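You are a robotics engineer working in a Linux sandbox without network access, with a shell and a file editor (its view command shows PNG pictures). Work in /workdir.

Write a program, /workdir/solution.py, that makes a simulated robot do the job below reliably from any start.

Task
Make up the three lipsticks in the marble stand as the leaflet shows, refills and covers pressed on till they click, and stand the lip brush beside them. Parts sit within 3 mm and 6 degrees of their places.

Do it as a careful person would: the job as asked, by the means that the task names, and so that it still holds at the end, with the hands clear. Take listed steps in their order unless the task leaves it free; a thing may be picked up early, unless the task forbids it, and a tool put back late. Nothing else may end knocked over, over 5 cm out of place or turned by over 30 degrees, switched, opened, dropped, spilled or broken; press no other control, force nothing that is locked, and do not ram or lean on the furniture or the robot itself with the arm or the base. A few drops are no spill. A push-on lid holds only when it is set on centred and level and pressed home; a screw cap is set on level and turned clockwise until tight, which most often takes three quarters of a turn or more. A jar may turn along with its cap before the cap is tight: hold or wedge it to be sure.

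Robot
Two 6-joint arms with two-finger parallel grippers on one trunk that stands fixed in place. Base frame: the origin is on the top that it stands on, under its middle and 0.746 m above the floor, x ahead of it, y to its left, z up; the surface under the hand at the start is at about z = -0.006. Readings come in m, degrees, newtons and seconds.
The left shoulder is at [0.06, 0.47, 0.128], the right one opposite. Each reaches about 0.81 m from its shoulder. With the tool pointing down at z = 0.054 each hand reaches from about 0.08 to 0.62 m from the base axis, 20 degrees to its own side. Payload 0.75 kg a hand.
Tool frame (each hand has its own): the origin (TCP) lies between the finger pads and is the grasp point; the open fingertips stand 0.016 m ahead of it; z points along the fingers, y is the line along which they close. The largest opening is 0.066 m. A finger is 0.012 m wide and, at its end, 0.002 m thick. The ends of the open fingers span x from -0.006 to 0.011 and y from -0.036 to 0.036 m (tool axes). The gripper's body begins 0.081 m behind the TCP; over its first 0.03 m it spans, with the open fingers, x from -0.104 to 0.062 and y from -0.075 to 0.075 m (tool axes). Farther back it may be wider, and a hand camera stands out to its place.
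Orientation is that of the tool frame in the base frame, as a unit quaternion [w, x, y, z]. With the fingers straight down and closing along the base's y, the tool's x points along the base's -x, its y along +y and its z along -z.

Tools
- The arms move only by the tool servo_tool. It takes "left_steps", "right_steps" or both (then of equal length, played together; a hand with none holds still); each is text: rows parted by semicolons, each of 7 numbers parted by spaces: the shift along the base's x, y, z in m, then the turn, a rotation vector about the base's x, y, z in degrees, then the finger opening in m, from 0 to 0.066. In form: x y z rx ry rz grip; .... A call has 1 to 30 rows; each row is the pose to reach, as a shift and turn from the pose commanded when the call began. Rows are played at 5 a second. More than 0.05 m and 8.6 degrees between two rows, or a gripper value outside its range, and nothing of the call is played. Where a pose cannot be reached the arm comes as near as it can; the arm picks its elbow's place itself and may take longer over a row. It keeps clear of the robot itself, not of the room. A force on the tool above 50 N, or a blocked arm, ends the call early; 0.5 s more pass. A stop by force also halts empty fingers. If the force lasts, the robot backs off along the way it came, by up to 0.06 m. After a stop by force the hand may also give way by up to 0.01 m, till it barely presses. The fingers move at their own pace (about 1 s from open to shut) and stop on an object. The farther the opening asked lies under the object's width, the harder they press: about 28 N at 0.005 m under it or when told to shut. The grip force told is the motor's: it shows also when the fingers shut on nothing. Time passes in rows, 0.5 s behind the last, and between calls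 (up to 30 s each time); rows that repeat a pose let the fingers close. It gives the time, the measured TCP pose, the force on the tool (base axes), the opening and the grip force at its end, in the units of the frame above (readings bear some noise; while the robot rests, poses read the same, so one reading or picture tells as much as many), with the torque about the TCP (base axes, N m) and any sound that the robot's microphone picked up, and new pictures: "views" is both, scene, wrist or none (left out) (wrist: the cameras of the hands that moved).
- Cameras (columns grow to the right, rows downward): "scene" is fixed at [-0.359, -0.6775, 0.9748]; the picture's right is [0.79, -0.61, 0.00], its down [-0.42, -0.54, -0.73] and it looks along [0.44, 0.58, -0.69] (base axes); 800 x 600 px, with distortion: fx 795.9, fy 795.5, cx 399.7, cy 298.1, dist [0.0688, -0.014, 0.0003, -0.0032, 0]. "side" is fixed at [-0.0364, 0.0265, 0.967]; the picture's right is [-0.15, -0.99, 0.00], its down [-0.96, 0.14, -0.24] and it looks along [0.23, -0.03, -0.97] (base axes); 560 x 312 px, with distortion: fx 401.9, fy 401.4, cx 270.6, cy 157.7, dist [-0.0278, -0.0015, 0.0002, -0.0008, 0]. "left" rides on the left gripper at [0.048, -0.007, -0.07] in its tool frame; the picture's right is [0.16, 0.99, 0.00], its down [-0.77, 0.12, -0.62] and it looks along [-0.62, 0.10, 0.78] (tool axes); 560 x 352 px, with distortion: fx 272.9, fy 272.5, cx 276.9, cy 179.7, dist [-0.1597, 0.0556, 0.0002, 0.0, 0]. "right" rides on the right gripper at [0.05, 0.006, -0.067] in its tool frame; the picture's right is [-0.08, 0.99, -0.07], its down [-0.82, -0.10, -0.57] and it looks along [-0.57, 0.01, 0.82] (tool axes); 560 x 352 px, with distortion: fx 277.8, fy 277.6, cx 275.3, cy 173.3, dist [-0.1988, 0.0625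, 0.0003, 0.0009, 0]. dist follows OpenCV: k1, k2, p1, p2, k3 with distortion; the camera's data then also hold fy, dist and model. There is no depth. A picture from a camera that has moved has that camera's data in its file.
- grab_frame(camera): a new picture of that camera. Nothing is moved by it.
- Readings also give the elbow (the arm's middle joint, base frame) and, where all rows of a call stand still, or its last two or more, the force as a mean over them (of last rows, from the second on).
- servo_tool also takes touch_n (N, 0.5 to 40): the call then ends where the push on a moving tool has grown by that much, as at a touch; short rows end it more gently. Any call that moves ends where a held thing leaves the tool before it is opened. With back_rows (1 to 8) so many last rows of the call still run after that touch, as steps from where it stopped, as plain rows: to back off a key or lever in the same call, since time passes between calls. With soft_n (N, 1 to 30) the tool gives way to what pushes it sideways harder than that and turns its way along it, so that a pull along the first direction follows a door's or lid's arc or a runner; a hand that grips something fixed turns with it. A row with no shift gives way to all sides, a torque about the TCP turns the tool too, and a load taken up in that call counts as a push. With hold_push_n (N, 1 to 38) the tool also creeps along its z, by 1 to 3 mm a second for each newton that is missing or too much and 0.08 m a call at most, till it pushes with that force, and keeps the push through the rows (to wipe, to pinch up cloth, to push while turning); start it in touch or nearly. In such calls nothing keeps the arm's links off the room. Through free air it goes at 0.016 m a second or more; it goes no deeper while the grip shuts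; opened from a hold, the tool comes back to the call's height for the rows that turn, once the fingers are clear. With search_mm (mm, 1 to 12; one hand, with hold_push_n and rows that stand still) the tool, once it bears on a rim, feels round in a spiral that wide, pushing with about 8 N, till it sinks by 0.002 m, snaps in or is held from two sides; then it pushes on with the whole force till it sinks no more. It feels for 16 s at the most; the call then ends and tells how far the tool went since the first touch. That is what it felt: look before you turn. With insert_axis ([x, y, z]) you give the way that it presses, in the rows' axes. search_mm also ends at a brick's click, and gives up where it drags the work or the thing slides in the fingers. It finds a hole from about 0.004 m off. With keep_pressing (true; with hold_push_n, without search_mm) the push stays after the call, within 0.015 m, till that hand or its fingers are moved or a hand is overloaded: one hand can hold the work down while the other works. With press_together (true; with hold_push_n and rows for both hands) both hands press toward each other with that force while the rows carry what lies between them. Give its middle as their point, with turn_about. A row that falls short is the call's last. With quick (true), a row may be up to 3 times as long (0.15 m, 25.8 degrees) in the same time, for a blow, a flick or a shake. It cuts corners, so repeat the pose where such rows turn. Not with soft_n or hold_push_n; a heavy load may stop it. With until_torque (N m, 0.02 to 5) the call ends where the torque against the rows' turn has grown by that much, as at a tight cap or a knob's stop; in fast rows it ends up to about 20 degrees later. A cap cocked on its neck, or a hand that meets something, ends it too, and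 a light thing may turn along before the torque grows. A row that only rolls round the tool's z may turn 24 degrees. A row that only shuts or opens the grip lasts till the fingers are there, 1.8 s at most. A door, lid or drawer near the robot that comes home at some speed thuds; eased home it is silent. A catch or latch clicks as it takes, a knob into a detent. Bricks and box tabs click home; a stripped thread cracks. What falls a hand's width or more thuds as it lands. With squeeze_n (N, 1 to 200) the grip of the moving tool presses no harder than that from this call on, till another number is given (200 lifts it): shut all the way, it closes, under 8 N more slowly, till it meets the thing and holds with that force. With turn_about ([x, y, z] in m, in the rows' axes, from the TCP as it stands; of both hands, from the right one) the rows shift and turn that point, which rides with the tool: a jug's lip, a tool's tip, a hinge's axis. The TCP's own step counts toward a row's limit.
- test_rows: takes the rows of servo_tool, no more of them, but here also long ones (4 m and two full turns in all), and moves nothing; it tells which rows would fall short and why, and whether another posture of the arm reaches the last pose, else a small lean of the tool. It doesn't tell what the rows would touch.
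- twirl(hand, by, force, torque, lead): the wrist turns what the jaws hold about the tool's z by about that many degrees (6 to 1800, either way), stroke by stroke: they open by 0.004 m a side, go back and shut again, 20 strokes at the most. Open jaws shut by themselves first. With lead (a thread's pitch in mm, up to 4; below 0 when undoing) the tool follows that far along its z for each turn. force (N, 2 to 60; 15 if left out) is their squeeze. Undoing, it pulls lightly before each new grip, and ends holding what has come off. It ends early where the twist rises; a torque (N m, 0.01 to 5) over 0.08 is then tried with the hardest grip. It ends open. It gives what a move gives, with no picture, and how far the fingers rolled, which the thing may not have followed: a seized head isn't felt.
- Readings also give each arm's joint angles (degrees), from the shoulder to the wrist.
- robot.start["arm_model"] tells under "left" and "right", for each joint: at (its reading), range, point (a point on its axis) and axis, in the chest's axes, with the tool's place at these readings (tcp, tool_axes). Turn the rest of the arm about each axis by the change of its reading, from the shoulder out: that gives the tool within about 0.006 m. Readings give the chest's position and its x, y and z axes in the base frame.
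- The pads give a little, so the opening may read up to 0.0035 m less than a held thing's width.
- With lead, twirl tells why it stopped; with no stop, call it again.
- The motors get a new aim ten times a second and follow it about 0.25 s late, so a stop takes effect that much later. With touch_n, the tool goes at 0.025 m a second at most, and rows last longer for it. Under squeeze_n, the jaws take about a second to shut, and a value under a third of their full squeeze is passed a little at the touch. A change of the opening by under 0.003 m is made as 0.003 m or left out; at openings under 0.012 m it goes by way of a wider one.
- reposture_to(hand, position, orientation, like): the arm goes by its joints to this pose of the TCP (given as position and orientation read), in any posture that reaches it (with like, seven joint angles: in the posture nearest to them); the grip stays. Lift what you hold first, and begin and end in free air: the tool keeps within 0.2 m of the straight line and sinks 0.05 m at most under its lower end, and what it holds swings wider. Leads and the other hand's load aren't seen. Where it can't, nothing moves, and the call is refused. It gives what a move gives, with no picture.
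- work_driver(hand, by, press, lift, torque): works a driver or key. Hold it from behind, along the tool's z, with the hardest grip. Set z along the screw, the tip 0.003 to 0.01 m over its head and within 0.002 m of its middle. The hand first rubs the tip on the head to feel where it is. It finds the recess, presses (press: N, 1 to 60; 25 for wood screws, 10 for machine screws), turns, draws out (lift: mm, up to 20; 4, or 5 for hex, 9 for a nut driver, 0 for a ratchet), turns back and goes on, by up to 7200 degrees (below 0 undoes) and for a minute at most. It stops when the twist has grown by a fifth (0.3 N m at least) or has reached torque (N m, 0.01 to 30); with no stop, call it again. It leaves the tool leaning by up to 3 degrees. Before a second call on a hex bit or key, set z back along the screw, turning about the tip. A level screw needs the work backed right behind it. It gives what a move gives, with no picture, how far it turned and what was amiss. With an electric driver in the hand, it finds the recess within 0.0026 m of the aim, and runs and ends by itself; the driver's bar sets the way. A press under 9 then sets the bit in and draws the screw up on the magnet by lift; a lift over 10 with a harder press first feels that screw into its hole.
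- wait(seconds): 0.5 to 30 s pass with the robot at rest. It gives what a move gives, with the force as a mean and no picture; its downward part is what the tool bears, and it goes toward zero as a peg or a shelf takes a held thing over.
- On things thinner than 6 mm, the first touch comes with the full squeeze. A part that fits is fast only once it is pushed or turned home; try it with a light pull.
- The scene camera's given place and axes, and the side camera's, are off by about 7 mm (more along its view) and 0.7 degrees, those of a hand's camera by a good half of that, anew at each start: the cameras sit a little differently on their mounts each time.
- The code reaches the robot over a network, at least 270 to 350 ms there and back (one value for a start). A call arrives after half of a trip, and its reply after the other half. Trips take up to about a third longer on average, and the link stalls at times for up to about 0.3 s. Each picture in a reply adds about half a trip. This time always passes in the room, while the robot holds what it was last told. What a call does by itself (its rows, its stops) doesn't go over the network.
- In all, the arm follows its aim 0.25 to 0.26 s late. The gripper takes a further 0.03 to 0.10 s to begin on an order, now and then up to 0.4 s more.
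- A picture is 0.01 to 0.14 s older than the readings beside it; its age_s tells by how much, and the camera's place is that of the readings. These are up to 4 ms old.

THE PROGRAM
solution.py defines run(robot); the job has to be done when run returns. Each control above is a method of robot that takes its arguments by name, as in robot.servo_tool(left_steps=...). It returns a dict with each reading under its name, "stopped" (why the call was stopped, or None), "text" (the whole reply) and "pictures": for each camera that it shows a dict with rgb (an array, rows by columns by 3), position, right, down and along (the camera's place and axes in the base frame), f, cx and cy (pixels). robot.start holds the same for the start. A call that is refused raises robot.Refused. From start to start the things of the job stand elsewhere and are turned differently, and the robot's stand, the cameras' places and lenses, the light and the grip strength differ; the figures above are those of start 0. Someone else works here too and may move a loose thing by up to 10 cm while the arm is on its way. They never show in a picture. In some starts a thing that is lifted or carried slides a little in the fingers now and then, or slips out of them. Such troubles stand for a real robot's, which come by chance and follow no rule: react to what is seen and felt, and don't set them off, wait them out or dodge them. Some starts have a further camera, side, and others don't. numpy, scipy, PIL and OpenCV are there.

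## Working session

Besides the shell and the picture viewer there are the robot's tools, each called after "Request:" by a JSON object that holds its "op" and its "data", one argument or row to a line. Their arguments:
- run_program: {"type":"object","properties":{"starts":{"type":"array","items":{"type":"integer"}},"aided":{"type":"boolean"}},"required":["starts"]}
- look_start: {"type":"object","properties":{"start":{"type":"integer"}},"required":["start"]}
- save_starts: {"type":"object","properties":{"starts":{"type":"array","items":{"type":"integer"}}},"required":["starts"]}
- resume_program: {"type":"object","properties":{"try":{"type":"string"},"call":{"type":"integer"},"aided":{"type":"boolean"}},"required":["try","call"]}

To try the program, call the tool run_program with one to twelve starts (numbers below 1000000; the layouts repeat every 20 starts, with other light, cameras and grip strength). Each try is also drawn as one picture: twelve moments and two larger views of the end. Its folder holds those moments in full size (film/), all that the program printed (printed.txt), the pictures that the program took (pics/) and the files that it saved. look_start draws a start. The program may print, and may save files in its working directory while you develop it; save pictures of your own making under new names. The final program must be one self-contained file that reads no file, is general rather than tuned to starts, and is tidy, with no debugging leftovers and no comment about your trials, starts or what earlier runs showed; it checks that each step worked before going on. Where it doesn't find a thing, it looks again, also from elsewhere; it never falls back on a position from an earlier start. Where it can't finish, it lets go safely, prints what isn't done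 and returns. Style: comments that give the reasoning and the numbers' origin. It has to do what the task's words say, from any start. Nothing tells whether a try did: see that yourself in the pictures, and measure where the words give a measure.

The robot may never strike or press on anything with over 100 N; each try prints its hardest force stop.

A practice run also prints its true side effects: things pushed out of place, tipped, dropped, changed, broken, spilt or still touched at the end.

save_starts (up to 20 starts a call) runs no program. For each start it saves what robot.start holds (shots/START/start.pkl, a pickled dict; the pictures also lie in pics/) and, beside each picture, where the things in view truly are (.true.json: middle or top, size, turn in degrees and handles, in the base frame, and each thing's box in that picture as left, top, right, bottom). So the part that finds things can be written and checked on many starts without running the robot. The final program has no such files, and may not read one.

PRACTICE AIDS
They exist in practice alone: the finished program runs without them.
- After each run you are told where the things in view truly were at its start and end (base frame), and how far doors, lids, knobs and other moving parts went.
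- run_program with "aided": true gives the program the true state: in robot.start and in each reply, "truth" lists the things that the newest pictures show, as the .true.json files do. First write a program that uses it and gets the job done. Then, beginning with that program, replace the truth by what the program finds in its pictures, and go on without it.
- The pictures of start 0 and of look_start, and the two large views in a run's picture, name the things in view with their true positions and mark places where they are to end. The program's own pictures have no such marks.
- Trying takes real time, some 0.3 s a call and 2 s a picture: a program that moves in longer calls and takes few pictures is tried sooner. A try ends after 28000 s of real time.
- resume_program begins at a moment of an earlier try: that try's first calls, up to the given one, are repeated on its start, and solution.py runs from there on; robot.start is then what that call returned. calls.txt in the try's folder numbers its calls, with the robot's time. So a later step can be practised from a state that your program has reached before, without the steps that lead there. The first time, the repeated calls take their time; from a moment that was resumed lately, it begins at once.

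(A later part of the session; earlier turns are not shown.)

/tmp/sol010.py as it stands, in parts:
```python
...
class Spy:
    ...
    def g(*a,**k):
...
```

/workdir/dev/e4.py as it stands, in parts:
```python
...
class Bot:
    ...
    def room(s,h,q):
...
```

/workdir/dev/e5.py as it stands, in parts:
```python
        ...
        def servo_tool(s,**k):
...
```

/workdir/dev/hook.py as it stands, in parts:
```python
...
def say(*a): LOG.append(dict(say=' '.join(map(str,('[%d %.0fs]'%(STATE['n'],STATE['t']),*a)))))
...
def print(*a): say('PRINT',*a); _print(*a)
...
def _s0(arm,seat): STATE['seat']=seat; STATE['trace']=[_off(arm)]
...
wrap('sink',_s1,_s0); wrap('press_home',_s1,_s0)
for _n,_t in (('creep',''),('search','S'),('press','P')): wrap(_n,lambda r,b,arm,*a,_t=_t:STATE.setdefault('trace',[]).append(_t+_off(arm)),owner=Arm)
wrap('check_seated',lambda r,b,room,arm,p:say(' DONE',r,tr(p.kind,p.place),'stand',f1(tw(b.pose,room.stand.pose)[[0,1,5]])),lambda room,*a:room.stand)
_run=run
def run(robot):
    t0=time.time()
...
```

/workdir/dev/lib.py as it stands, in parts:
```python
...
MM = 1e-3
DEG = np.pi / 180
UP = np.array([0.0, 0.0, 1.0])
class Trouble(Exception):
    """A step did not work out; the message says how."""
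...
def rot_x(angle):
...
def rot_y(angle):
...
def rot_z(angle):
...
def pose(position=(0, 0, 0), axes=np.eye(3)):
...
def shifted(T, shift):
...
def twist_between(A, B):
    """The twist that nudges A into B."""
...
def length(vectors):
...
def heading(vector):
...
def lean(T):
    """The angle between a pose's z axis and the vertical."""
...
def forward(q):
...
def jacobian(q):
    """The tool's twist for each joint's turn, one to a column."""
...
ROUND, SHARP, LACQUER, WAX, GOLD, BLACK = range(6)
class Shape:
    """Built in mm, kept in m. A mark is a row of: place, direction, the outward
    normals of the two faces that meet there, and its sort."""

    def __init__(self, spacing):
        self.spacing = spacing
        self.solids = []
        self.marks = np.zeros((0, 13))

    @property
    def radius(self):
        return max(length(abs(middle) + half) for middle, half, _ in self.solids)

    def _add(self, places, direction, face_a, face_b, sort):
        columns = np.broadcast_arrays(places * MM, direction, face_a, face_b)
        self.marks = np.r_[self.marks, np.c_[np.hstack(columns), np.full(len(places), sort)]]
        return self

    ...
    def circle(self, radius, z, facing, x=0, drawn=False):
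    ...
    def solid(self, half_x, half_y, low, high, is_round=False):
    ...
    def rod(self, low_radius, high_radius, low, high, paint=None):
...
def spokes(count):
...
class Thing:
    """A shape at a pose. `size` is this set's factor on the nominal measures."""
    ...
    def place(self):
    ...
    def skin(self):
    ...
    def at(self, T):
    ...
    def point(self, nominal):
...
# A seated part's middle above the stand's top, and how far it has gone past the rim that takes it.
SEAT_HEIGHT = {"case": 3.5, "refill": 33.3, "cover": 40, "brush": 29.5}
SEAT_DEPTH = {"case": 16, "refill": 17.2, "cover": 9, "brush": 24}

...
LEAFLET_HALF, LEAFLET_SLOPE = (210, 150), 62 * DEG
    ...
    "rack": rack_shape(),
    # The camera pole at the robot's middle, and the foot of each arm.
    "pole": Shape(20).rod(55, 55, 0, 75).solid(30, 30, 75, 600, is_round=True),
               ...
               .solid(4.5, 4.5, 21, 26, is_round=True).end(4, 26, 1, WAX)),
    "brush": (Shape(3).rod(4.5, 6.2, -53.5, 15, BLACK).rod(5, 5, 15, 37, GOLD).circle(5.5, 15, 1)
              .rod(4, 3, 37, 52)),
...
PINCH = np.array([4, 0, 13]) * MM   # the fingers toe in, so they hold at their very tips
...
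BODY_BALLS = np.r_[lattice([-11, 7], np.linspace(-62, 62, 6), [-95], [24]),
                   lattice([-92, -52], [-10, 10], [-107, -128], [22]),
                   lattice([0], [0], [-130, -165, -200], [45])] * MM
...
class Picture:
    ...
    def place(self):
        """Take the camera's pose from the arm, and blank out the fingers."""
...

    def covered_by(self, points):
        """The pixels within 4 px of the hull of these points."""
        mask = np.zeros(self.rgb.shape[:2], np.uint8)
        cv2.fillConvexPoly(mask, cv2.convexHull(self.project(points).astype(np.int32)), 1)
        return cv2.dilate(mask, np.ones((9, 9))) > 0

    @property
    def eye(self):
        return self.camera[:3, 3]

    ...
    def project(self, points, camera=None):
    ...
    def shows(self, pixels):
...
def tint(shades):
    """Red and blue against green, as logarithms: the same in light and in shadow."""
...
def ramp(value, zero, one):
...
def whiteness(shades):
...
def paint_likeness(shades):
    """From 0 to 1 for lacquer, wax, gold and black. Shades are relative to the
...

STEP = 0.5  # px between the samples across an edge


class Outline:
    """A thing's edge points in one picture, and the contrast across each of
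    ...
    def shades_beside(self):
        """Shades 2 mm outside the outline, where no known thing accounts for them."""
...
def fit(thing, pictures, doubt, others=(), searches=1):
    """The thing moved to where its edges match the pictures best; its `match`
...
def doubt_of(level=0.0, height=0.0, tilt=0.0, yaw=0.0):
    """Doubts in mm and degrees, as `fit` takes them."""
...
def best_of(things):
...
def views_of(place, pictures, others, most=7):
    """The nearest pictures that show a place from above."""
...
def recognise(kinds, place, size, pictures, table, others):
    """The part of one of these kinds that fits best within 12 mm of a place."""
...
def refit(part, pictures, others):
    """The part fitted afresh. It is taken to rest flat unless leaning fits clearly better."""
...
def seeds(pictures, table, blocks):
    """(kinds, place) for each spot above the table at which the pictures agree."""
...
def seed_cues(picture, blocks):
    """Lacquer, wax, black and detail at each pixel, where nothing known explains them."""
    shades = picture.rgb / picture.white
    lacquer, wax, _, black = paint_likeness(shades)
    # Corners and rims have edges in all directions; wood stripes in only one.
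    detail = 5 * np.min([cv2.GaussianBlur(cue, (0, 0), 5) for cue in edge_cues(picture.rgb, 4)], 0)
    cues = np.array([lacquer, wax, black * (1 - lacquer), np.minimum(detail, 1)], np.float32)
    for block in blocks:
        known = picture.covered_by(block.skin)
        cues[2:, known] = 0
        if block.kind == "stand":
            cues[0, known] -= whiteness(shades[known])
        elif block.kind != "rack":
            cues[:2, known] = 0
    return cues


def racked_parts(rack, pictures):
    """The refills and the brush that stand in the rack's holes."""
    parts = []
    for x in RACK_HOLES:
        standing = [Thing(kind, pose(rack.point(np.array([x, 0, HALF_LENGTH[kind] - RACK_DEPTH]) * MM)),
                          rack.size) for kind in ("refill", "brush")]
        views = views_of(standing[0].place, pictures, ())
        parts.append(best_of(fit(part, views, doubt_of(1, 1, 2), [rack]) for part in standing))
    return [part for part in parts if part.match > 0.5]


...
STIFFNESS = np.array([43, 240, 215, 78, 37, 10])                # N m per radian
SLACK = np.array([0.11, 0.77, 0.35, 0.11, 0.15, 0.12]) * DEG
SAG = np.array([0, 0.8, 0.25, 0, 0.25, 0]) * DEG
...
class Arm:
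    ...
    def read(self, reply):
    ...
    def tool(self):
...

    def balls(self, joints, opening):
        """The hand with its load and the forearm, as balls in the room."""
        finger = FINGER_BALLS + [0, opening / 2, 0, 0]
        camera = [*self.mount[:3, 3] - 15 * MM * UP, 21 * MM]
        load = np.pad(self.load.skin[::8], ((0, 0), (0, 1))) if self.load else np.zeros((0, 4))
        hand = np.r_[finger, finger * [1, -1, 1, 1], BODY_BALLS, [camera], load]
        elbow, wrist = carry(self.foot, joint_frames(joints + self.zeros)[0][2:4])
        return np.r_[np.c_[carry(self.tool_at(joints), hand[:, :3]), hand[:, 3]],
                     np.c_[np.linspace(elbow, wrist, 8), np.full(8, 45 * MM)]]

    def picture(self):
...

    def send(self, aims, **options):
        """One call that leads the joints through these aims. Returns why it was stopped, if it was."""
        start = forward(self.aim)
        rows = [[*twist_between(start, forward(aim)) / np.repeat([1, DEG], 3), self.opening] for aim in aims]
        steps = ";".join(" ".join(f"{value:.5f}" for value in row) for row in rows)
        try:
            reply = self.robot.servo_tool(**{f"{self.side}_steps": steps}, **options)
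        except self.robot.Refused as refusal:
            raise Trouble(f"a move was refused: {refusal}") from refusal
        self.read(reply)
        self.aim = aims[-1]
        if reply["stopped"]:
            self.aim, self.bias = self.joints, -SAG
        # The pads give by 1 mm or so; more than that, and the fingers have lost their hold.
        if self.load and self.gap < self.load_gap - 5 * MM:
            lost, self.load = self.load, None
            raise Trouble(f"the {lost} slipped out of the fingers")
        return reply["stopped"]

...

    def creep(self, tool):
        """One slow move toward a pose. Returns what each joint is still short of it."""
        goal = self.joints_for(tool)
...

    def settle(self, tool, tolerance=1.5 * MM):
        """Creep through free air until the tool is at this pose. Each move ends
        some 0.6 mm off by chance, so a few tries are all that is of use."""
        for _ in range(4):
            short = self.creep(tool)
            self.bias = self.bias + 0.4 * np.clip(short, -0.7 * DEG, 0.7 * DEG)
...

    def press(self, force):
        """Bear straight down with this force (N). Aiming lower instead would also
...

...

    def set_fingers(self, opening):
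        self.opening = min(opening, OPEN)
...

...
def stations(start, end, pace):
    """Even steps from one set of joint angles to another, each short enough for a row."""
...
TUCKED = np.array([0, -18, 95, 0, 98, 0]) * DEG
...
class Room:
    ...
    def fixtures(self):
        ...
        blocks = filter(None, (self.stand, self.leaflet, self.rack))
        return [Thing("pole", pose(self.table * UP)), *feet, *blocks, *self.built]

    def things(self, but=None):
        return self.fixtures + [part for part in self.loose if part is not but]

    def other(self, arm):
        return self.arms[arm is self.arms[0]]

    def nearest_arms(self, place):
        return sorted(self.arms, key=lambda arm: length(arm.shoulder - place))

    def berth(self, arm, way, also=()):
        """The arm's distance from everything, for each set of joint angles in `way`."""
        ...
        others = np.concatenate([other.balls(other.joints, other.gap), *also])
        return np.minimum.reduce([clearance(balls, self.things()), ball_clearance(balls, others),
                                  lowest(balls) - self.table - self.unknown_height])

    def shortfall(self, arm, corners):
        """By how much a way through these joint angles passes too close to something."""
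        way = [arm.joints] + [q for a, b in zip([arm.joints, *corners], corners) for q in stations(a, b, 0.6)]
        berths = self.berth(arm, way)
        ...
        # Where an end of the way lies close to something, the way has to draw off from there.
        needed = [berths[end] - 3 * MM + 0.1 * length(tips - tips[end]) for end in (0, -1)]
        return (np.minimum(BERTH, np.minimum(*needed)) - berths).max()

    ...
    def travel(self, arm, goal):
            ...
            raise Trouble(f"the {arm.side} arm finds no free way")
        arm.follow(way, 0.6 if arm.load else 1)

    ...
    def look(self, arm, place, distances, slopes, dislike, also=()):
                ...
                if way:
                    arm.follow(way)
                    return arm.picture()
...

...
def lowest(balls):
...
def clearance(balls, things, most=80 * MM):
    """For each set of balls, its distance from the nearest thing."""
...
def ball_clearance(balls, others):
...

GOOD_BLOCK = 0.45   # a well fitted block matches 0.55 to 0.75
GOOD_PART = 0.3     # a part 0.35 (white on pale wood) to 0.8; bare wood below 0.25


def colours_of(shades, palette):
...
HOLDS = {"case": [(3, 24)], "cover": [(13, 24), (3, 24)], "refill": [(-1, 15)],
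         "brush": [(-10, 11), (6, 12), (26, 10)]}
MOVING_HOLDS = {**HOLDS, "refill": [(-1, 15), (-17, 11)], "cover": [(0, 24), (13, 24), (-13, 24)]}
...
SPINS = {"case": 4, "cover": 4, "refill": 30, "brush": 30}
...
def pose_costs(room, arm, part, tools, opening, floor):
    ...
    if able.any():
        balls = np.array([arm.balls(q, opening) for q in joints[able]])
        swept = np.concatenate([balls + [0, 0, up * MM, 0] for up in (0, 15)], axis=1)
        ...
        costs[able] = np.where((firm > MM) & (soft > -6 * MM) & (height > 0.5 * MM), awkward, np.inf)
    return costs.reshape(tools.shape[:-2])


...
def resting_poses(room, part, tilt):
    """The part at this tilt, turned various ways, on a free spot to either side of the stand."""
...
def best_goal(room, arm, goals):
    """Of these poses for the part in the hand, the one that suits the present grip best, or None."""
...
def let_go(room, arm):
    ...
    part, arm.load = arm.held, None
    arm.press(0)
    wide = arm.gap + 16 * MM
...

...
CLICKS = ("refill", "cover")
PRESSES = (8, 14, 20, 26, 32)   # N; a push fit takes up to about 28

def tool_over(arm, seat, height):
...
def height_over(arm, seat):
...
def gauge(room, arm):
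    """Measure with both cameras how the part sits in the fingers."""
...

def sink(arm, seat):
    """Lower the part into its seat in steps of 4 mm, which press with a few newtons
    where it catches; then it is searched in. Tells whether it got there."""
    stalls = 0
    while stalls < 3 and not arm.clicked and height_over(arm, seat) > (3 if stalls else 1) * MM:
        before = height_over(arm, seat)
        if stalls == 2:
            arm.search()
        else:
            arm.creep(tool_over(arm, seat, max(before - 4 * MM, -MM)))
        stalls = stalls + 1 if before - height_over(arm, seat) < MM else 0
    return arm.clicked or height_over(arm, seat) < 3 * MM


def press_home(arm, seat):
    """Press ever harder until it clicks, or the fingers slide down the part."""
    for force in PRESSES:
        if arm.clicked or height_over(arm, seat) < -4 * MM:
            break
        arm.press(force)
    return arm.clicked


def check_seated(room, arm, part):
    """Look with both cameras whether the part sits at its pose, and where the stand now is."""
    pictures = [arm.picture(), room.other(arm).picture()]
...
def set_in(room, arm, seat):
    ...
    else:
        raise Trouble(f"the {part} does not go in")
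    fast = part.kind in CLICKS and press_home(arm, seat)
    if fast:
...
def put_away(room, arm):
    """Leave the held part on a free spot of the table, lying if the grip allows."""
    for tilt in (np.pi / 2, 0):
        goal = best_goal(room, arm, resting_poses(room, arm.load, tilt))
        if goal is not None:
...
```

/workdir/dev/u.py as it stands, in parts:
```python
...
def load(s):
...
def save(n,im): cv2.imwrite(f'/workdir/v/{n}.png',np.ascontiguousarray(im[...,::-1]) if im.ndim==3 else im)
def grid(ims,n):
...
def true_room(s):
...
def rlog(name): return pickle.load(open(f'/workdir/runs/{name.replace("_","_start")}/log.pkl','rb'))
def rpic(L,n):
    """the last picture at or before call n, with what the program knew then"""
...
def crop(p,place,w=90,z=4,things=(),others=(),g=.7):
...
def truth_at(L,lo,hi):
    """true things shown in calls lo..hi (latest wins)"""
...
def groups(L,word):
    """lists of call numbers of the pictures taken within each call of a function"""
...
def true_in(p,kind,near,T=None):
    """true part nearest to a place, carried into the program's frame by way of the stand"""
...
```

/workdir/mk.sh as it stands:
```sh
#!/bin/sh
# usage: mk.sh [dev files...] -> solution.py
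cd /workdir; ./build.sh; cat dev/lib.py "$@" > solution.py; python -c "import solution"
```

View /workdir/v/a.png

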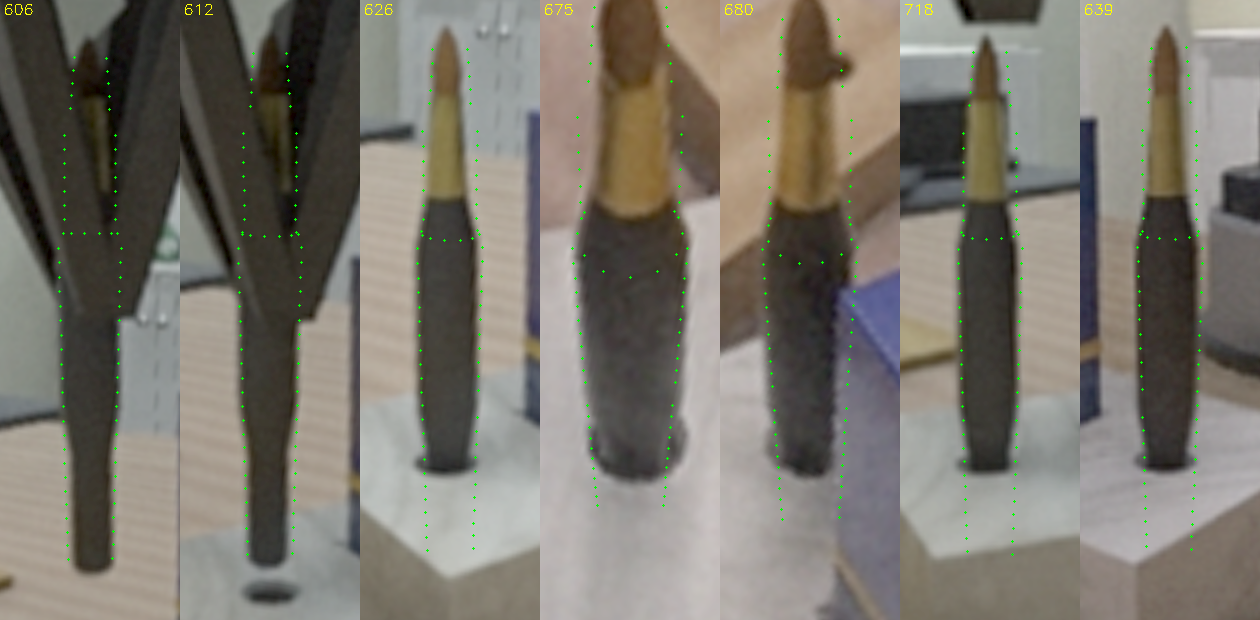

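```bash
cd /workdir; cat > dev/ed.py <<'E'
import glob
def rep(prefix,old,new,count=1):
    f,=glob.glob(f'/workdir/src/{prefix}*') if prefix[0].isdigit() else [f'/workdir/dev/{prefix}']; s=open(f).read()
    assert s.count(old)>=1 and (count!=1 or s.count(old)==1),(f,s.count(old),old[:70]); open(f,'w').write(s.replace(old,new))
def block(prefix,start,end,new):
    """replace from the text `start` up to (not including) `end`; end None = to the file's end"""
    f,=glob.glob(f'/workdir/src/{prefix}*') if prefix[0].isdigit() else [f'/workdir/dev/{prefix}']; s=open(f).read()
    assert s.count(start)==1,(f,s.count(start),start); a=s.index(start); b=len(s) if end is None else s.index(end,a+1); open(f,'w').write(s[:a]+new+s[b:])
E
cd dev; python - <<'E'
from ed import *
block('35','    "brush": (Shape(3)','}\n','''    # A black handle that thins toward both ends, a gold ferrule and the bristles.
    "brush": (Shape(2.5).rod(4, 4, -53.5, -33, BLACK).circle(4, -53.5, -1).rod(4, 5.8, -33, -19, BLACK)
              .rod(5.8, 5.8, -19, 15, BLACK).rod(5.8, 4, 15, 23, BLACK).circle(4, 23, 0)
              .rod(3.9, 2.8, 23, 42, GOLD).circle(2.8, 42, 0).rod(2.8, 1.8, 42, 53.5)),
''')
rep('35','"brush": 29.5}','"brush": 31.5}'); rep('35','"brush": 24}','"brush": 22}')
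block('35','    # The camera pole at','    "foot"','''    # The room behind the leaflet's top edge is unknown, so it counts as a wall.
    "wall": Shape(20).solid(600, 100, 0, 700),
    # The camera pole at the robot's middle, the space that it leans back through, and an arm's foot.
    "pole": Shape(20).rod(55, 55, 0, 75).solid(30, 30, 75, 600, is_round=True),
    "mast": Shape(20).solid(120, 80, 0, 700),
''')
rep('65','''        return [Thing("pole", pose(self.table * UP)), *feet, *blocks, *self.built]
''','''        return [Thing("pole", pose(self.table * UP)), *feet, *blocks, *self.built]

    @property
    def bounds(self):
        """Spaces that the arms keep out of."""
        spaces = [Thing("mast", pose([-0.14, 0, 0]))]
        if self.leaflet:
            level = rot_z(heading(self.leaflet.pose[:3, 0]))
            top = self.leaflet.point([0, LEAFLET_HALF[1] * MM, 0])
            spaces.append(Thing("wall", pose(top * [1, 1, 0] + 0.1 * level[:, 1], level)))
        return spaces
''')
rep('65','''[clearance(balls, self.things()), ball_clearance(balls, others),
''','''[clearance(balls, self.things() + self.bounds), ball_clearance(balls, others),
''')
rep('65','stations(a, b, 0.6)]','stations(a, b, 0.4)]')
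rep('65','0.1 * length(tips - tips[end])','0.2 * length(tips - tips[end])')
rep('65','arm.follow(way, 0.6 if arm.load else 1)','arm.follow(way)')
block('40','    def covered_by','    @property','''    def covered_by(self, points):
        """The pixels within 4 px of the hull of these points, as far as they lie ahead."""
        mask = np.zeros(self.rgb.shape[:2], np.uint8)
        ahead = points[(points - self.eye) @ self.camera[:3, 2] > -15 * MM]
        if len(ahead):
            cv2.fillConvexPoly(mask, cv2.convexHull(self.project(ahead).astype(np.int32)), 1)
        return cv2.dilate(mask, np.ones((9, 9))) > 0

''')
rep('52','''        if block.kind == "stand":
            cues[0, known] -= whiteness(shades[known])''','''        if block.kind in ("stand", "leaflet"):
            cues[0, known] *= whiteness(shades[known]) == 0''')
rep('52','return [part for part in parts if part.match > 0.5]','return [part for part in parts if part.match > GOOD_PART]')
rep('70','''GOOD_BLOCK = 0.45   # a well fitted block matches 0.55 to 0.75
GOOD_PART = 0.3     # a part 0.35 (white on pale wood) to 0.8; bare wood below 0.25

''','')
rep('45','''STEP = 0.5  # px between the samples across an edge
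''','''STEP = 0.5          # px between the samples across an edge
GOOD_BLOCK = 0.45   # a well fitted block matches 0.5 to 0.75
GOOD_PART = 0.3     # a part 0.35 (white on pale wood) to 0.8; bare wood or an empty hole below 0.25
''')
block('60','    def send','    def creep','''    def send(self, aims):
        """One call that leads the joints through these aims. Returns why it fell short, if it did.
        Rows count from the commanded pose, which isn't told: `aim` keeps track of it."""
        start = forward(self.aim)
        rows = [[*twist_between(start, forward(aim)) / np.repeat([1, DEG], 3), self.opening] for aim in aims]
        steps = ";".join(" ".join(f"{value:.5f}" for value in row) for row in rows)
        try:
            reply = self.robot.servo_tool(**{f"{self.side}_steps": steps})
        except self.robot.Refused as refusal:
            raise Trouble(f"a move was refused: {refusal}") from refusal
        self.read(reply)
        self.aim, fault = aims[-1], reply["stopped"]
        if fault:
            self.aim, self.bias = self.joints, -SAG
        elif f"{self.side} hand out of reach" in reply["text"]:
            self.aim, self.bias = self.joints - SAG, -SAG
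            fault = f"the {self.side} arm fell short"
        # The pads give by 1 mm or so; far more than that, and the fingers have lost their hold.
        if self.load and self.gap < self.load_gap - 5 * MM:
            lost, self.load = self.load, None
            raise Trouble(f"the {lost} slipped out of the fingers")
        return fault

    def play(self, aims):
        # Twenty rows stay short of half a turn, beyond which a rotation vector is ambiguous.
        for first in range(0, len(aims), 20):
            fault = self.send(aims[first:first + 20])
            if fault:
                raise Trouble(fault)

    def follow(self, way, pace=0.65):
        """Move through these joint angles, to within the slack. Pace 1 would be the fastest
        that rows allow; at two thirds of it even a blow on a wall stays far under 100 N."""
        corners = [self.aim] + [joints - SAG for joints in way]
        self.play([aim for a, b in zip(corners, corners[1:]) for aim in stations(a, b, pace)]
                  + corners[-1:])
        # At the start and after a stop the commanded pose is only guessed;
        # where the arm comes to rest reveals it by and by.
        off = self.joints - SAG - self.aim
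        if abs(off).max() > 4 * DEG:
            self.aim = self.aim + off
            raise Trouble(f"the {self.side} arm did not arrive")
        self.aim = self.aim + 0.08 * off
        lead = self.aim - self.joints
        self.bias = np.clip((self.bias - SAG) / 2, lead - SLACK, lead + SLACK)

''')
block('60','    def press','    def set_fingers','''    def press(self, force, joints):
        """Bear straight down with this force (N) from these joint angles. Aiming lower
        instead would also push sideways, since the joints differ in stiffness."""
        wrench = -force * np.r_[UP, np.cross(self.tool[:3, :3] @ PINCH, UP)]
        lead = jacobian(joints + self.zeros).T @ wrench / STIFFNESS
        friction = np.clip(3 * lead, -SLACK, SLACK)
        self.send(stations(self.aim, joints + self.bias + lead + friction, 0.15))

    def relax(self):
        self.press(0, self.joints)

''')
rep('60','''    def balls(self, joints, opening):
        """The hand with its load and the forearm, as balls in the room."""''','''    def balls(self, joints, opening, bare=False):
        """The forearm and the hand, with its load unless `bare`, as balls in the room."""''')
rep('60','''        load = np.pad(self.load.skin[::8], ((0, 0), (0, 1))) if self.load else np.zeros((0, 4))
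        hand = np.r_[finger, finger * [1, -1, 1, 1], BODY_BALLS, [camera], load]
''','''        hand = np.r_[finger, finger * [1, -1, 1, 1], BODY_BALLS, [camera]]
        if self.load and not bare:
            hand = np.r_[hand, np.pad(self.load.skin[::8], ((0, 0), (0, 1)))]
''')
rep('75','"brush": [(-10, 11), (6, 12), (26, 10)]}','"brush": [(-8, 11.6), (8, 11.6)]}')
block('75','        balls = np.array([arm.balls(q, opening)','    return costs.reshape','''        balls = np.array([arm.balls(q, opening, bare=True) for q in joints[able]])
        swept = np.concatenate([balls + [0, 0, up * MM, 0] for up in (0, 15)], axis=1)
        things = room.things(but=part) + room.bounds
        # A finger's sloping back may ease the rack or a lying part aside by a few mm. If there
        # is no other way, it may glide down the stand or the leaflet: the arm is soft sideways.
        light = [t for t in things if t.kind == "rack" or t in room.loose and lean(t.pose) > 60 * DEG]
        heavy = [room.stand, room.leaflet]
        rest = [t for t in things if t not in light + heavy]
        gaps = np.array([clearance(swept, group, 8 * MM) for group in (light, heavy, rest)]).T / MM
        height = lowest(balls) - floor
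        awkward = (((2 - gaps / 4) ** 2).sum(1) + 20 * (gaps[:, 1] < 1) + ramp(height, 4 * MM, 0)
                   + leans[able] + (leans[able] / (50 * DEG)) ** 4 + 3 * abs(flat[able, 2, 1])
                   + ramp(margins[able], 15 * DEG, 0))
        costs[able] = np.where((gaps > [-6, -6, 1]).all(1) & (height > 0.5 * MM), awkward, np.inf)
''')
rep('80','arm.press(0)','arm.relax()'); rep('90','arm.press(0)','arm.relax()')
rep('85','PRESSES = (8, 14, 20, 26, 32)   # N; a push fit takes up to about 28','''PRESSES = (5, 10, 15, 20, 25, 30)   # N; a push fit takes up to about 28
# Where to try, against where the cameras have the seat: right there, then round about it.
TRIES = np.r_[np.zeros((2, 3)), 1.5 * MM * spokes(5)[[0, 2, 4, 1, 3]]]''')
block('85','def sink','def check_seated','''def sink(arm, seat):
    """Lower the part into its seat in steps of 4 mm. Where it catches, a light push
    slides it down a chamfer, though not off a rim. Tells whether it got there."""
    stalls = 0
    while stalls < 3 and not arm.clicked and height_over(arm, seat) > (3 if stalls else 1.5) * MM:
        before = height_over(arm, seat)
        if stalls == 2:
            arm.press(7, arm.joints)
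        else:
            arm.creep(tool_over(arm, seat, max(before - 4 * MM, -MM)))
        stalls = stalls + 1 if before - height_over(arm, seat) < MM else 0
    return arm.clicked or height_over(arm, seat) < 5 * MM


def press_home(arm, seat):
    """Press ever harder until it clicks, or the fingers slide down the part."""
    joints = arm.joints
    for force in PRESSES:
        if arm.clicked or height_over(arm, seat) < -4 * MM:
            break
        arm.press(force, joints)
    return arm.clicked


''')
block('85','    for _ in range(4):\n        arm.settle(tool_over(arm, seat, depth + 6','    else:\n        raise Trouble(f"the {part} does not go in','''    for aside in TRIES:
        arm.settle(tool_over(arm, seat, depth + 6 * MM))
        gauge(room, arm)
        arm.settle(tool_over(arm, shifted(seat, aside), depth + 2.5 * MM), MM)
        if sink(arm, shifted(seat, aside)):
            break
''')
rep('90','''    """Leave the held part on a free spot of the table, lying if the grip allows."""
    for tilt in (np.pi / 2, 0):
        goal = best_goal(room, arm, resting_poses(room, arm.load, tilt))''','''    """Leave the held part on a free spot of the table. A round one would not stay
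    standing, so it is laid as flat as the grip allows."""
    for tilt in (90, 0, 65) if SPINS[arm.load.kind] == 4 else (90, 65, 45):
        goal = best_goal(room, arm, resting_poses(room, arm.load, tilt * DEG))''')
rep('hook.py',"(('creep',''),('search','S'),('press','P'))","(('creep',''),('press','P'))")
rep('hook.py',"_run=run\n","""_ph=press_home
def press_home(arm,seat):
    j=arm.joints; r=_ph(arm,seat)
    if r and SLIPTEST and not STATE.get('slip'+arm.load.kind):
        STATE['slip'+arm.load.kind]=1; j=arm.joints; arm.relax(); _s0(arm,seat)
        for f in (15,20,25,30):
            arm.press(f,j)
            if height_over(arm,seat)<-4*MM: break
        arm.relax(); say(' sliptest',*STATE['trace'])
    return r
SLIPTEST=True
_run=run
""")
E
cd ..; ./mk.sh dev/hook.py; cd dev; cat > t.py <<'E'
from u import *
from lib import *
for s in range(20):
    r=true_room(s); print(s,(r.leaflet.place/MM).round(),round(heading(r.leaflet.pose[:3,0])/DEG),[round(r.berth(a,[TUCKED])[0]/MM) for a in r.arms],(r.stand.place[:2]/MM).round(),end=' | ' if s%2==0 else '\n')
E
export OMP_NUM_THREADS=1 OPENBLAS_NUM_THREADS=1; python t.py;  (python t31.py 010_0 > /tmp/a.txt &  python t31.py 010_2 010_5 > /tmp/b.txt; wait); cat /tmp/a.txt /tmp/b.txt | cut -c1-200
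```

```text
0 [490.  46. 129.] -93 [80, 80] [157. -12.] | 1 [504.   6. 129.] -94 [80, 80] [170.  19.]
2 [568. -12. 129.] -94 [80, 80] [253. -47.] | 3 [525. -48. 130.] -93 [80, 80] [182. -14.]
4 [467.  48. 131.] -88 [80, 80] [152.  39.] | 5 [522. -41. 127.] -88 [80, 80] [226.  13.]
6 [486. -21. 132.] -94 [80, 80] [156.  39.] | 7 [544. 170. 132.] -84 [80, 80] [224. 116.]
8 [434. -59. 125.] -97 [80, 15] [136. -14.] | 9 [459. -66. 133.] -92 [80, 77] [169. -32.]
10 [549.  14. 131.] -94 [80, 80] [228.  58.] | 11 [494.   5. 134.] -90 [80, 80] [196. -27.]
12 [481. -87. 128.] -97 [80, 65] [169. -16.] | 13 [587.  -7. 127.] -95 [80, 80] [297.   1.]
14 [500. -13. 130.] -97 [80, 75] [178. -51.] | 15 [551.  88. 131.] -97 [80, 80] [235.  14.]
16 [543.  80. 131.] -85 [80, 80] [234.  17.] | 17 [481. -56. 126.] -98 [80, 54] [157. -38.]
18 [512. -22. 134.] -92 [80, 80] [194.  38.] | 19 [467.  76. 127.] -88 [80, 80] [167.  12.]
010_0 89 re0.48 !br0.06 re0.57 br0.68 | co0.65 ca0.63 ca0.58 co0.57 co0.52 ca0.34 MISS ('refill', array([360., -11.,   1.]))
010_0 287 re0.65 !re0.08 re0.60 br0.63 | co0.60 co0.57 co0.48 re0.46 
010_0 350 re0.64 !re0.12 re0.52 br0.74 | co0.64 co0.56 co0.51 re0.39 
010_0 632 !br0.10 !br0.11 !br0.10 br0.55 | co0.66 co0.59 co0.53 
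010_0 714 !br0.09 !re0.08 !re0.08 br0.61 | co0.63 co0.56 co0.50 !co0.44 
010_0 783 !br0.11 !re0.09 !br0.16 br0.53 | co0.59 co0.58 co0.50 
010_0 1008 !br0.09 !re0.10 !br0.09 br0.65 | 
010_0 1157 !br0.09 !br0.10 !br0.18 !re0.06 | MISS (' brush', array([228.,  20.,  56.]))
010_0 1204 !re0.10 !re0.09 !re0.12 !br0.17 | MISS (' brush', array([228.,  20.,  56.]))
010_0 1294 !br0.09 !br0.11 !br0.09 !re0.07 | MISS (' brush', array([220.,  39.,  56.]))
010_0 1337 !br0.08 !re0.08 !re0.09 !br0.10 | MISS (' brush', array([220.,  39.,  56.]))
010_0 1445 !re0.07 !re0.07 !re0.08 !re0.07 | MISS (' brush', array([320., 485., 299.]))
010_2 91 re0.71 re0.72 !re0.10 br0.78 | co0.64 ca0.61 re0.60 ca0.60 co0.57 co0.54 ca0.37 
010_2 202 re0.73 re0.69 !re0.10 br0.78 | co0.71 co0.64 ca0.62 re0.56 co0.53 ca0.43 
010_2 365 re0.75 re0.74 !br0.12 br0.68 | co0.66 co0.66 re0.63 co0.52 
010_2 423 re0.73 re0.67 !br0.19 br0.63 | co0.71 re0.66 co0.52 co0.51 
010_2 483 re0.53 re0.71 !br0.13 br0.74 | co0.64 re0.64 co0.62 co0.49 !br0.37 
010_2 550 re0.75 re0.71 !br0.19 br0.81 | co0.66 re0.66 co0.57 co0.45 !re0.23 
010_2 609 re0.74 re0.70 !br0.16 br0.63 | re0.71 co0.63 co0.59 co0.48 !br0.22 
010_2 766 !re0.10 !br0.10 !re0.10 br0.68 | re0.70 co0.63 co0.60 co0.49 re0.39 
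010_5 91 re0.72 re0.67 re0.53 br0.75 | co0.70 co0.65 ca0.64 co0.58 ca0.53 ca0.44 
010_5 671 !re0.09 !re0.10 !re0.10 !br0.10 | MISS (' brush', array([288.,  -7.,  50.]))
```

```bash
cd /workdir/dev; cat > t.py <<'E'
import sys,time; from u import *
import lib; from lib import *
np.set_printoptions(precision=2)
print(forward(np.array([0,-27,104,0,98,0])*DEG)[:3,3]+[.06,.47,.128])
L=rlog('010_0'); g=[g for g in groups(L,'survey') if g[-1]==89][0]; P=[rpic(L,n) for n in g]; after=rpic(L,98); table=after.d['table']
fix=[t for t in after.things if t.kind in('pole','foot','stand','leaflet','rack')]; rack=fix[5]; fix+=racked_parts(rack,P)
t=true_in(after,'refill',np.array([.36,-.011,0]),truth_at(L,60,89)); print(t.place/MM)
V=views_of(t.place+[0,0,.01],P,fix)
for T in (t.pose,t.pose@pose(axes=rot_x(np.pi))):
    r=refit(t.at(T),V,fix); print(r.match,r.place/MM,[(p.n,round(fit(r,[p],doubt_of(1.5,0,0,2),fix).match,2)) for p in V])
    if r.match>.2: best=r
save('a',grid([crop(p,best.place,60,3,[best,rack],fix) for p in V],7))
E
python t.py
```

```text
[0.29 0.47 0.29]
[356.97  -8.03   1.08]
-0.0818104650169375 [356.5   -5.87  -2.85] [(68, np.float64(-0.06)), (75, np.float64(-0.01)), (66, np.float64(-0.2)), (83, np.float64(-0.25)), (81, np.float64(0.02)), (72, np.float64(-0.13)), (89, np.float64(-0.19))]
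0.19900618259202943 [355.95  -7.89  -2.47] [(68, np.float64(0.19)), (75, np.float64(0.23)), (66, np.float64(0.16)), (83, np.float64(0.23)), (81, np.float64(0.39)), (72, np.float64(0.3)), (89, np.float64(0.02))]Traceback (most recent call last):
  File "/workdir/dev/t.py", line 12, in <module>
    save('a',grid([crop(p,best.place,60,3,[best,rack],fix) for p in V],7))
                          ^^^^
NameError: name 'best' is not defined
```

View /workdir/v/a.png

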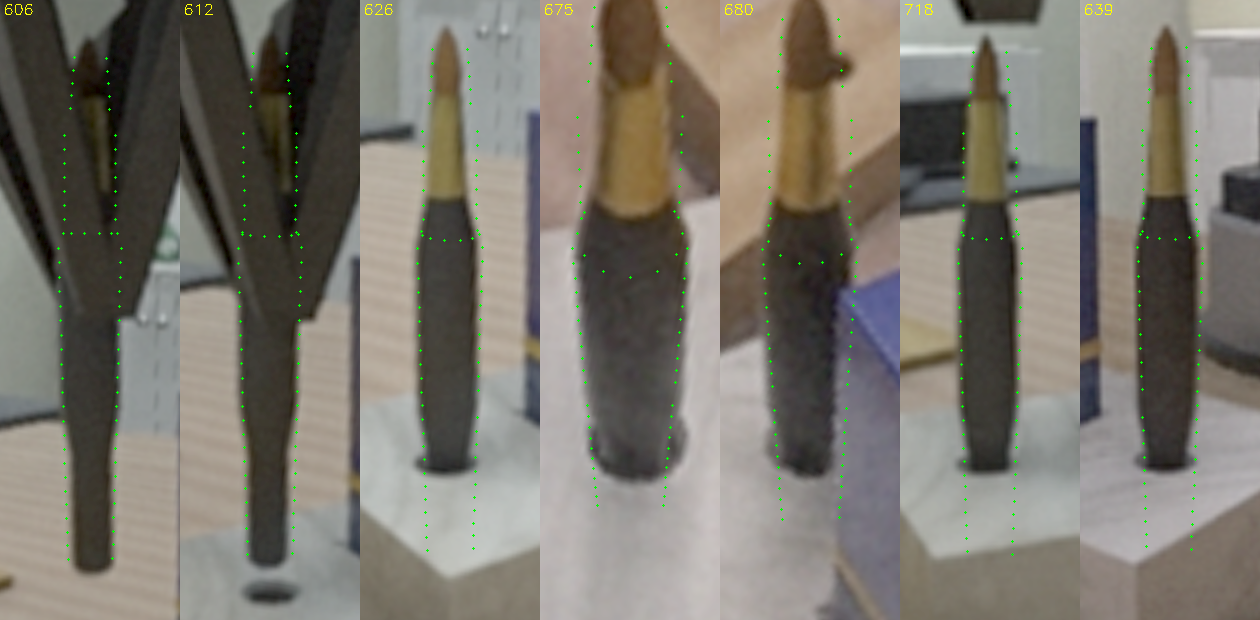

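```bash
cd /workdir/dev; python - <<'E'
s=open('t.py').read()
s=s[:s.index('for T in')]+'''
best=best_of(refit(t.at(pose(t.place,rot_z(a*DEG)@rot_y(np.pi/2))),V,fix) for a in range(0,360,15)); r=best
print(r.match,r.place/MM,r.skin[:,2].min()-table,[(p.n,round(float(fit(r,[p],doubt_of(1.5,0,0,2),fix).match),2)) for p in V])
for o in [Outline(r,p,fix,4) for p in V]: print(o.picture.n,np.median(tint(o.shades[o.paints==WAX]),axis=1),paint_likeness(o.shades[o.paints==WAX])[1].mean(),paint_likeness(o.shades[o.paints==GOLD])[2].mean(),np.median(tint(o.shades_beside()),axis=1),paint_likeness(o.shades_beside())[1].mean())
print([p.n for p in V],[ (k,p/MM) for k,p in seeds(P,table,fix) if k[0]=='refill'])
save('a',grid([crop(p,best.place,60,3,[best,rack],fix) for p in V],7))
'''
open('t.py','w').write(s)
E
python t.py
```

```text
[0.29 0.47 0.29]
[356.97  -8.03   1.08]
0.25845513153937216 [356.67  -7.24   1.87] 0.0011025905767690289 [(68, 0.3), (75, 0.24), (66, 0.37), (83, 0.29), (81, 0.41), (72, 0.47), (89, 0.16)]
68 [0.52 0.12] 0.71428573 0.5003698 [ 0.2 -0.1] 0.16736518
75 [0.5  0.15] 0.92131627 0.33778793 [ 0.2  -0.09] 0.23857309
66 [0.53 0.1 ] 0.7877483 nan [ 0.25 -0.13] 0.23668714
83 [0.5  0.12] 0.93062174 0.92449206 [ 0.27 -0.08] 0.38840804
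81 [ 0.37 -0.01] 0.7138981 0.9727095 [ 0.22 -0.1 ] 0.2004172
72 [ 0.41 -0.05] 0.66588634 1.0 [ 0.22 -0.11] 0.0
89 [ 0.33 -0.  ] 0.5807624 0.9827536 [ 0.23 -0.07] 0.27583358
[68, 75, 66, 83, 81, 72, 89] [(('refill',), array([360.  ,  -3.  ,   5.14])), (('refill',), array([315.  , -18.  ,  27.15]))]/workdir/dev/t.py:12: RuntimeWarning: Mean of empty slice.
  for o in [Outline(r,p,fix,4) for p in V]: print(o.picture.n,np.median(tint(o.shades[o.paints==WAX]),axis=1),paint_likeness(o.shades[o.paints==WAX])[1].mean(),paint_likeness(o.shades[o.paints==GOLD])[2].mean(),np.median(tint(o.shades_beside()),axis=1),paint_likeness(o.shades_beside())[1].mean())
numpy/_core/_methods.py:144: RuntimeWarning: invalid value encountered in divide
  ret = ret.dtype.type(ret / rcount)
```

View /workdir/v/a.png

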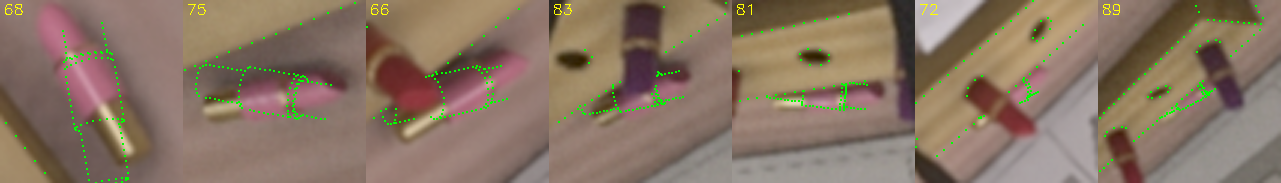

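```bash
cd /workdir/dev; python - <<'E'
s=open('t.py').read()
s=s[:s.index('best=best_of')]+'''
_fit=lib.fit
def spy(t,*a,**k):
    r=_fit(t,*a,**k); print(t.place/MM,round(heading(t.pose[:3,2])/DEG),round(lean(t.pose)/DEG),'->',r.place/MM,round(heading(r.pose[:3,2])/DEG),round(lean(r.pose)/DEG),'m%.2f low %.1f'%(r.match,(r.skin[:,2].min()-table)/MM)); return r
lib.fit=spy
best=recognise(['refill'],np.array([.36,-.003,.005]),t.size,P,table,fix)
lib.fit=_fit
best=best_of(refit(t.at(pose(t.place+[x,y,0],rot_z(a*DEG)@rot_y(np.pi/2))),V,fix) for a in range(60,120,10) for x in(0,.003) for y in (0,.004,.008)); r=best
print(r.match,r.place/MM,heading(r.pose[:3,2])/DEG,r.skin[:,2].min()-table,[(p.n,round(float(fit(r,[p],doubt_of(1.5,0,0,2),fix).match),2)) for p in V])
save('a',grid([crop(p,best.place,60,3,[best,rack],fix) for p in V],7))
'''
open('t.py','w').write(s)
E
python t.py
```

```text
[0.29 0.47 0.29]
[356.97  -8.03   1.08]
[355.94  -6.86   0.77] 80 90 -> [356.12  -6.94  -2.44] 76 89 m0.17 low -3.4
[356.92  -6.46   3.77] 70 90 -> [356.93  -3.82  -2.53] 76 90 m0.15 low -3.4
[355.5   -5.79   3.77] 60 90 -> [356.3   -5.3   -2.24] 64 98 m0.13 low -4.3
[355.    -7.     0.77] 90 90 -> [356.96  -4.44  -5.05] 86 90 m0.05 low -5.8
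[351.56  -6.86   3.77] 100 90 -> [349.75  -4.71   2.8 ] 95 88 m0.04 low 1.6
[346.54   3.92   6.77] 20 90 -> [345.85   4.52   1.67] 27 93 m-0.14 low 0.4
[349.75  -4.71   2.8 ] 95 88 -> [348.98  -4.48   1.92] 85 85 m0.03 low 0.3
[348.98  -4.48   1.92] 85 90 -> [348.08  -4.48   2.81] 81 90 m0.03 low 2.0
0.21213303921031806 [355.7   -8.7   -2.58] 76.2233187342112 -0.003349154786156598 [(68, 0.2), (75, 0.24), (66, 0.17), (83, 0.24), (81, 0.39), (72, 0.31), (89, -0.18)]
```

View /workdir/v/a.png

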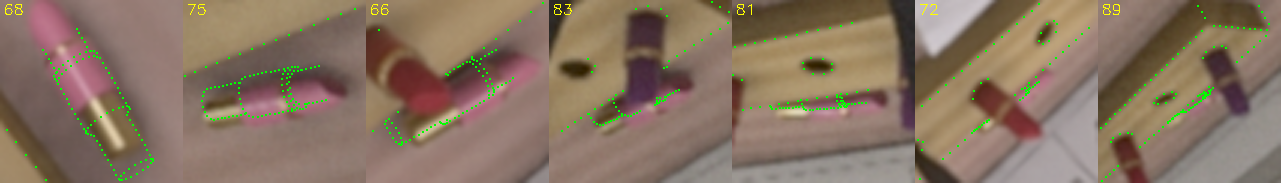

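```bash
cd /workdir/dev; cat > t32.py <<'E'
import sys,time; from u import *
import lib; from lib import *
np.set_printoptions(precision=1)
for run in sys.argv[1:]:
    L=rlog(run); g=groups(L,'survey')[0]; P=[rpic(L,n) for n in g]; after=rpic(L,g[-1]+9)
    fix=[t for t in after.things if t.kind in('stand','rack')]; 
    for b in fix:
        out=[]
        for p in P:
            if p.shows(p.project(b.skin)).mean()<.5: continue
            r=fit(b,[p],doubt_of(3,0,0,.5),[t for t in after.things if t is not b]); out.append('%s(%.0f,%.0f)'%(p.arm.side[0],*(r.place-b.place)[:2]/MM))
        print(run,b.kind,*out)
    for s in('left','right'): print(s,[p for p in P if p.arm.side==s][0].arm.zeros/DEG)
E
python t32.py 010_0 010_2 010_3 010_5 009_13
```

```text
010_0 stand r(-1,3) r(-0,0) r(0,0) l(0,0) l(0,-0) l(2,-4)
010_0 rack r(1,2) r(-0,0) r(-0,1) r(-1,-1) l(-0,-2) l(-1,-3) l(0,-0) l(1,-2)
left [-0.5 -0.1  0.2  3.1  1.4  0. ]
right [ 2.   0.5 -0.3 -3.6 -0.9  2.5]
010_2 stand r(-1,1) r(1,2) r(-1,-0) r(-1,-0) r(1,-0) r(0,0) l(-0,0) l(1,-0) l(-1,-1)
010_2 rack r(1,1) r(0,-1) r(0,-1) r(0,-1) l(-0,0) l(-1,-1)
left [ 0.  -0.5  0.1  1.4 -0.1  0.8]
right [ 0.2 -0.2 -0.2  0.5 -1.4 -1.4]
010_3 stand r(-0,-0) r(-0,-1) l(2,1) l(-1,0) l(-0,0) l(2,1)
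010_3 rack r(0,0) r(1,0) r(-1,-0) r(-1,-0) l(0,-1) l(0,0) l(-1,-0)
left [-1.9  0.7 -0.7  4.7  0.4 -0. ]
right [-0.9  0.1 -0.1  2.   1.4 -0.3]
010_5 stand r(-1,1) r(-0,-0) r(-1,0) r(0,1) r(1,0) l(-1,-1) l(1,0) l(0,0) l(1,-3)
010_5 rack r(-0,0) r(0,-0) r(-1,-0) l(-0,-1) l(-0,-2) l(0,2)
left [ 0.2  0.3 -0.3 -0.6 -0.1  0.1]
right [ 0.1 -0.4 -0.2  0.5 -1.3  2.3]
009_13 stand r(-0,1) r(-0,1) r(1,1) r(1,1) l(-1,-0) l(-1,-0) l(0,0) l(1,-0) l(-1,-2)
009_13 rack r(-0,1) r(0,0) l(0,0) l(-0,-1) l(-0,0) l(1,0)
left [ 1.4 -0.3 -0.1 -4.4  0.3  2.7]
right [ 1.   0.8 -0.1 -2.3 -0.7 -1.7]
```

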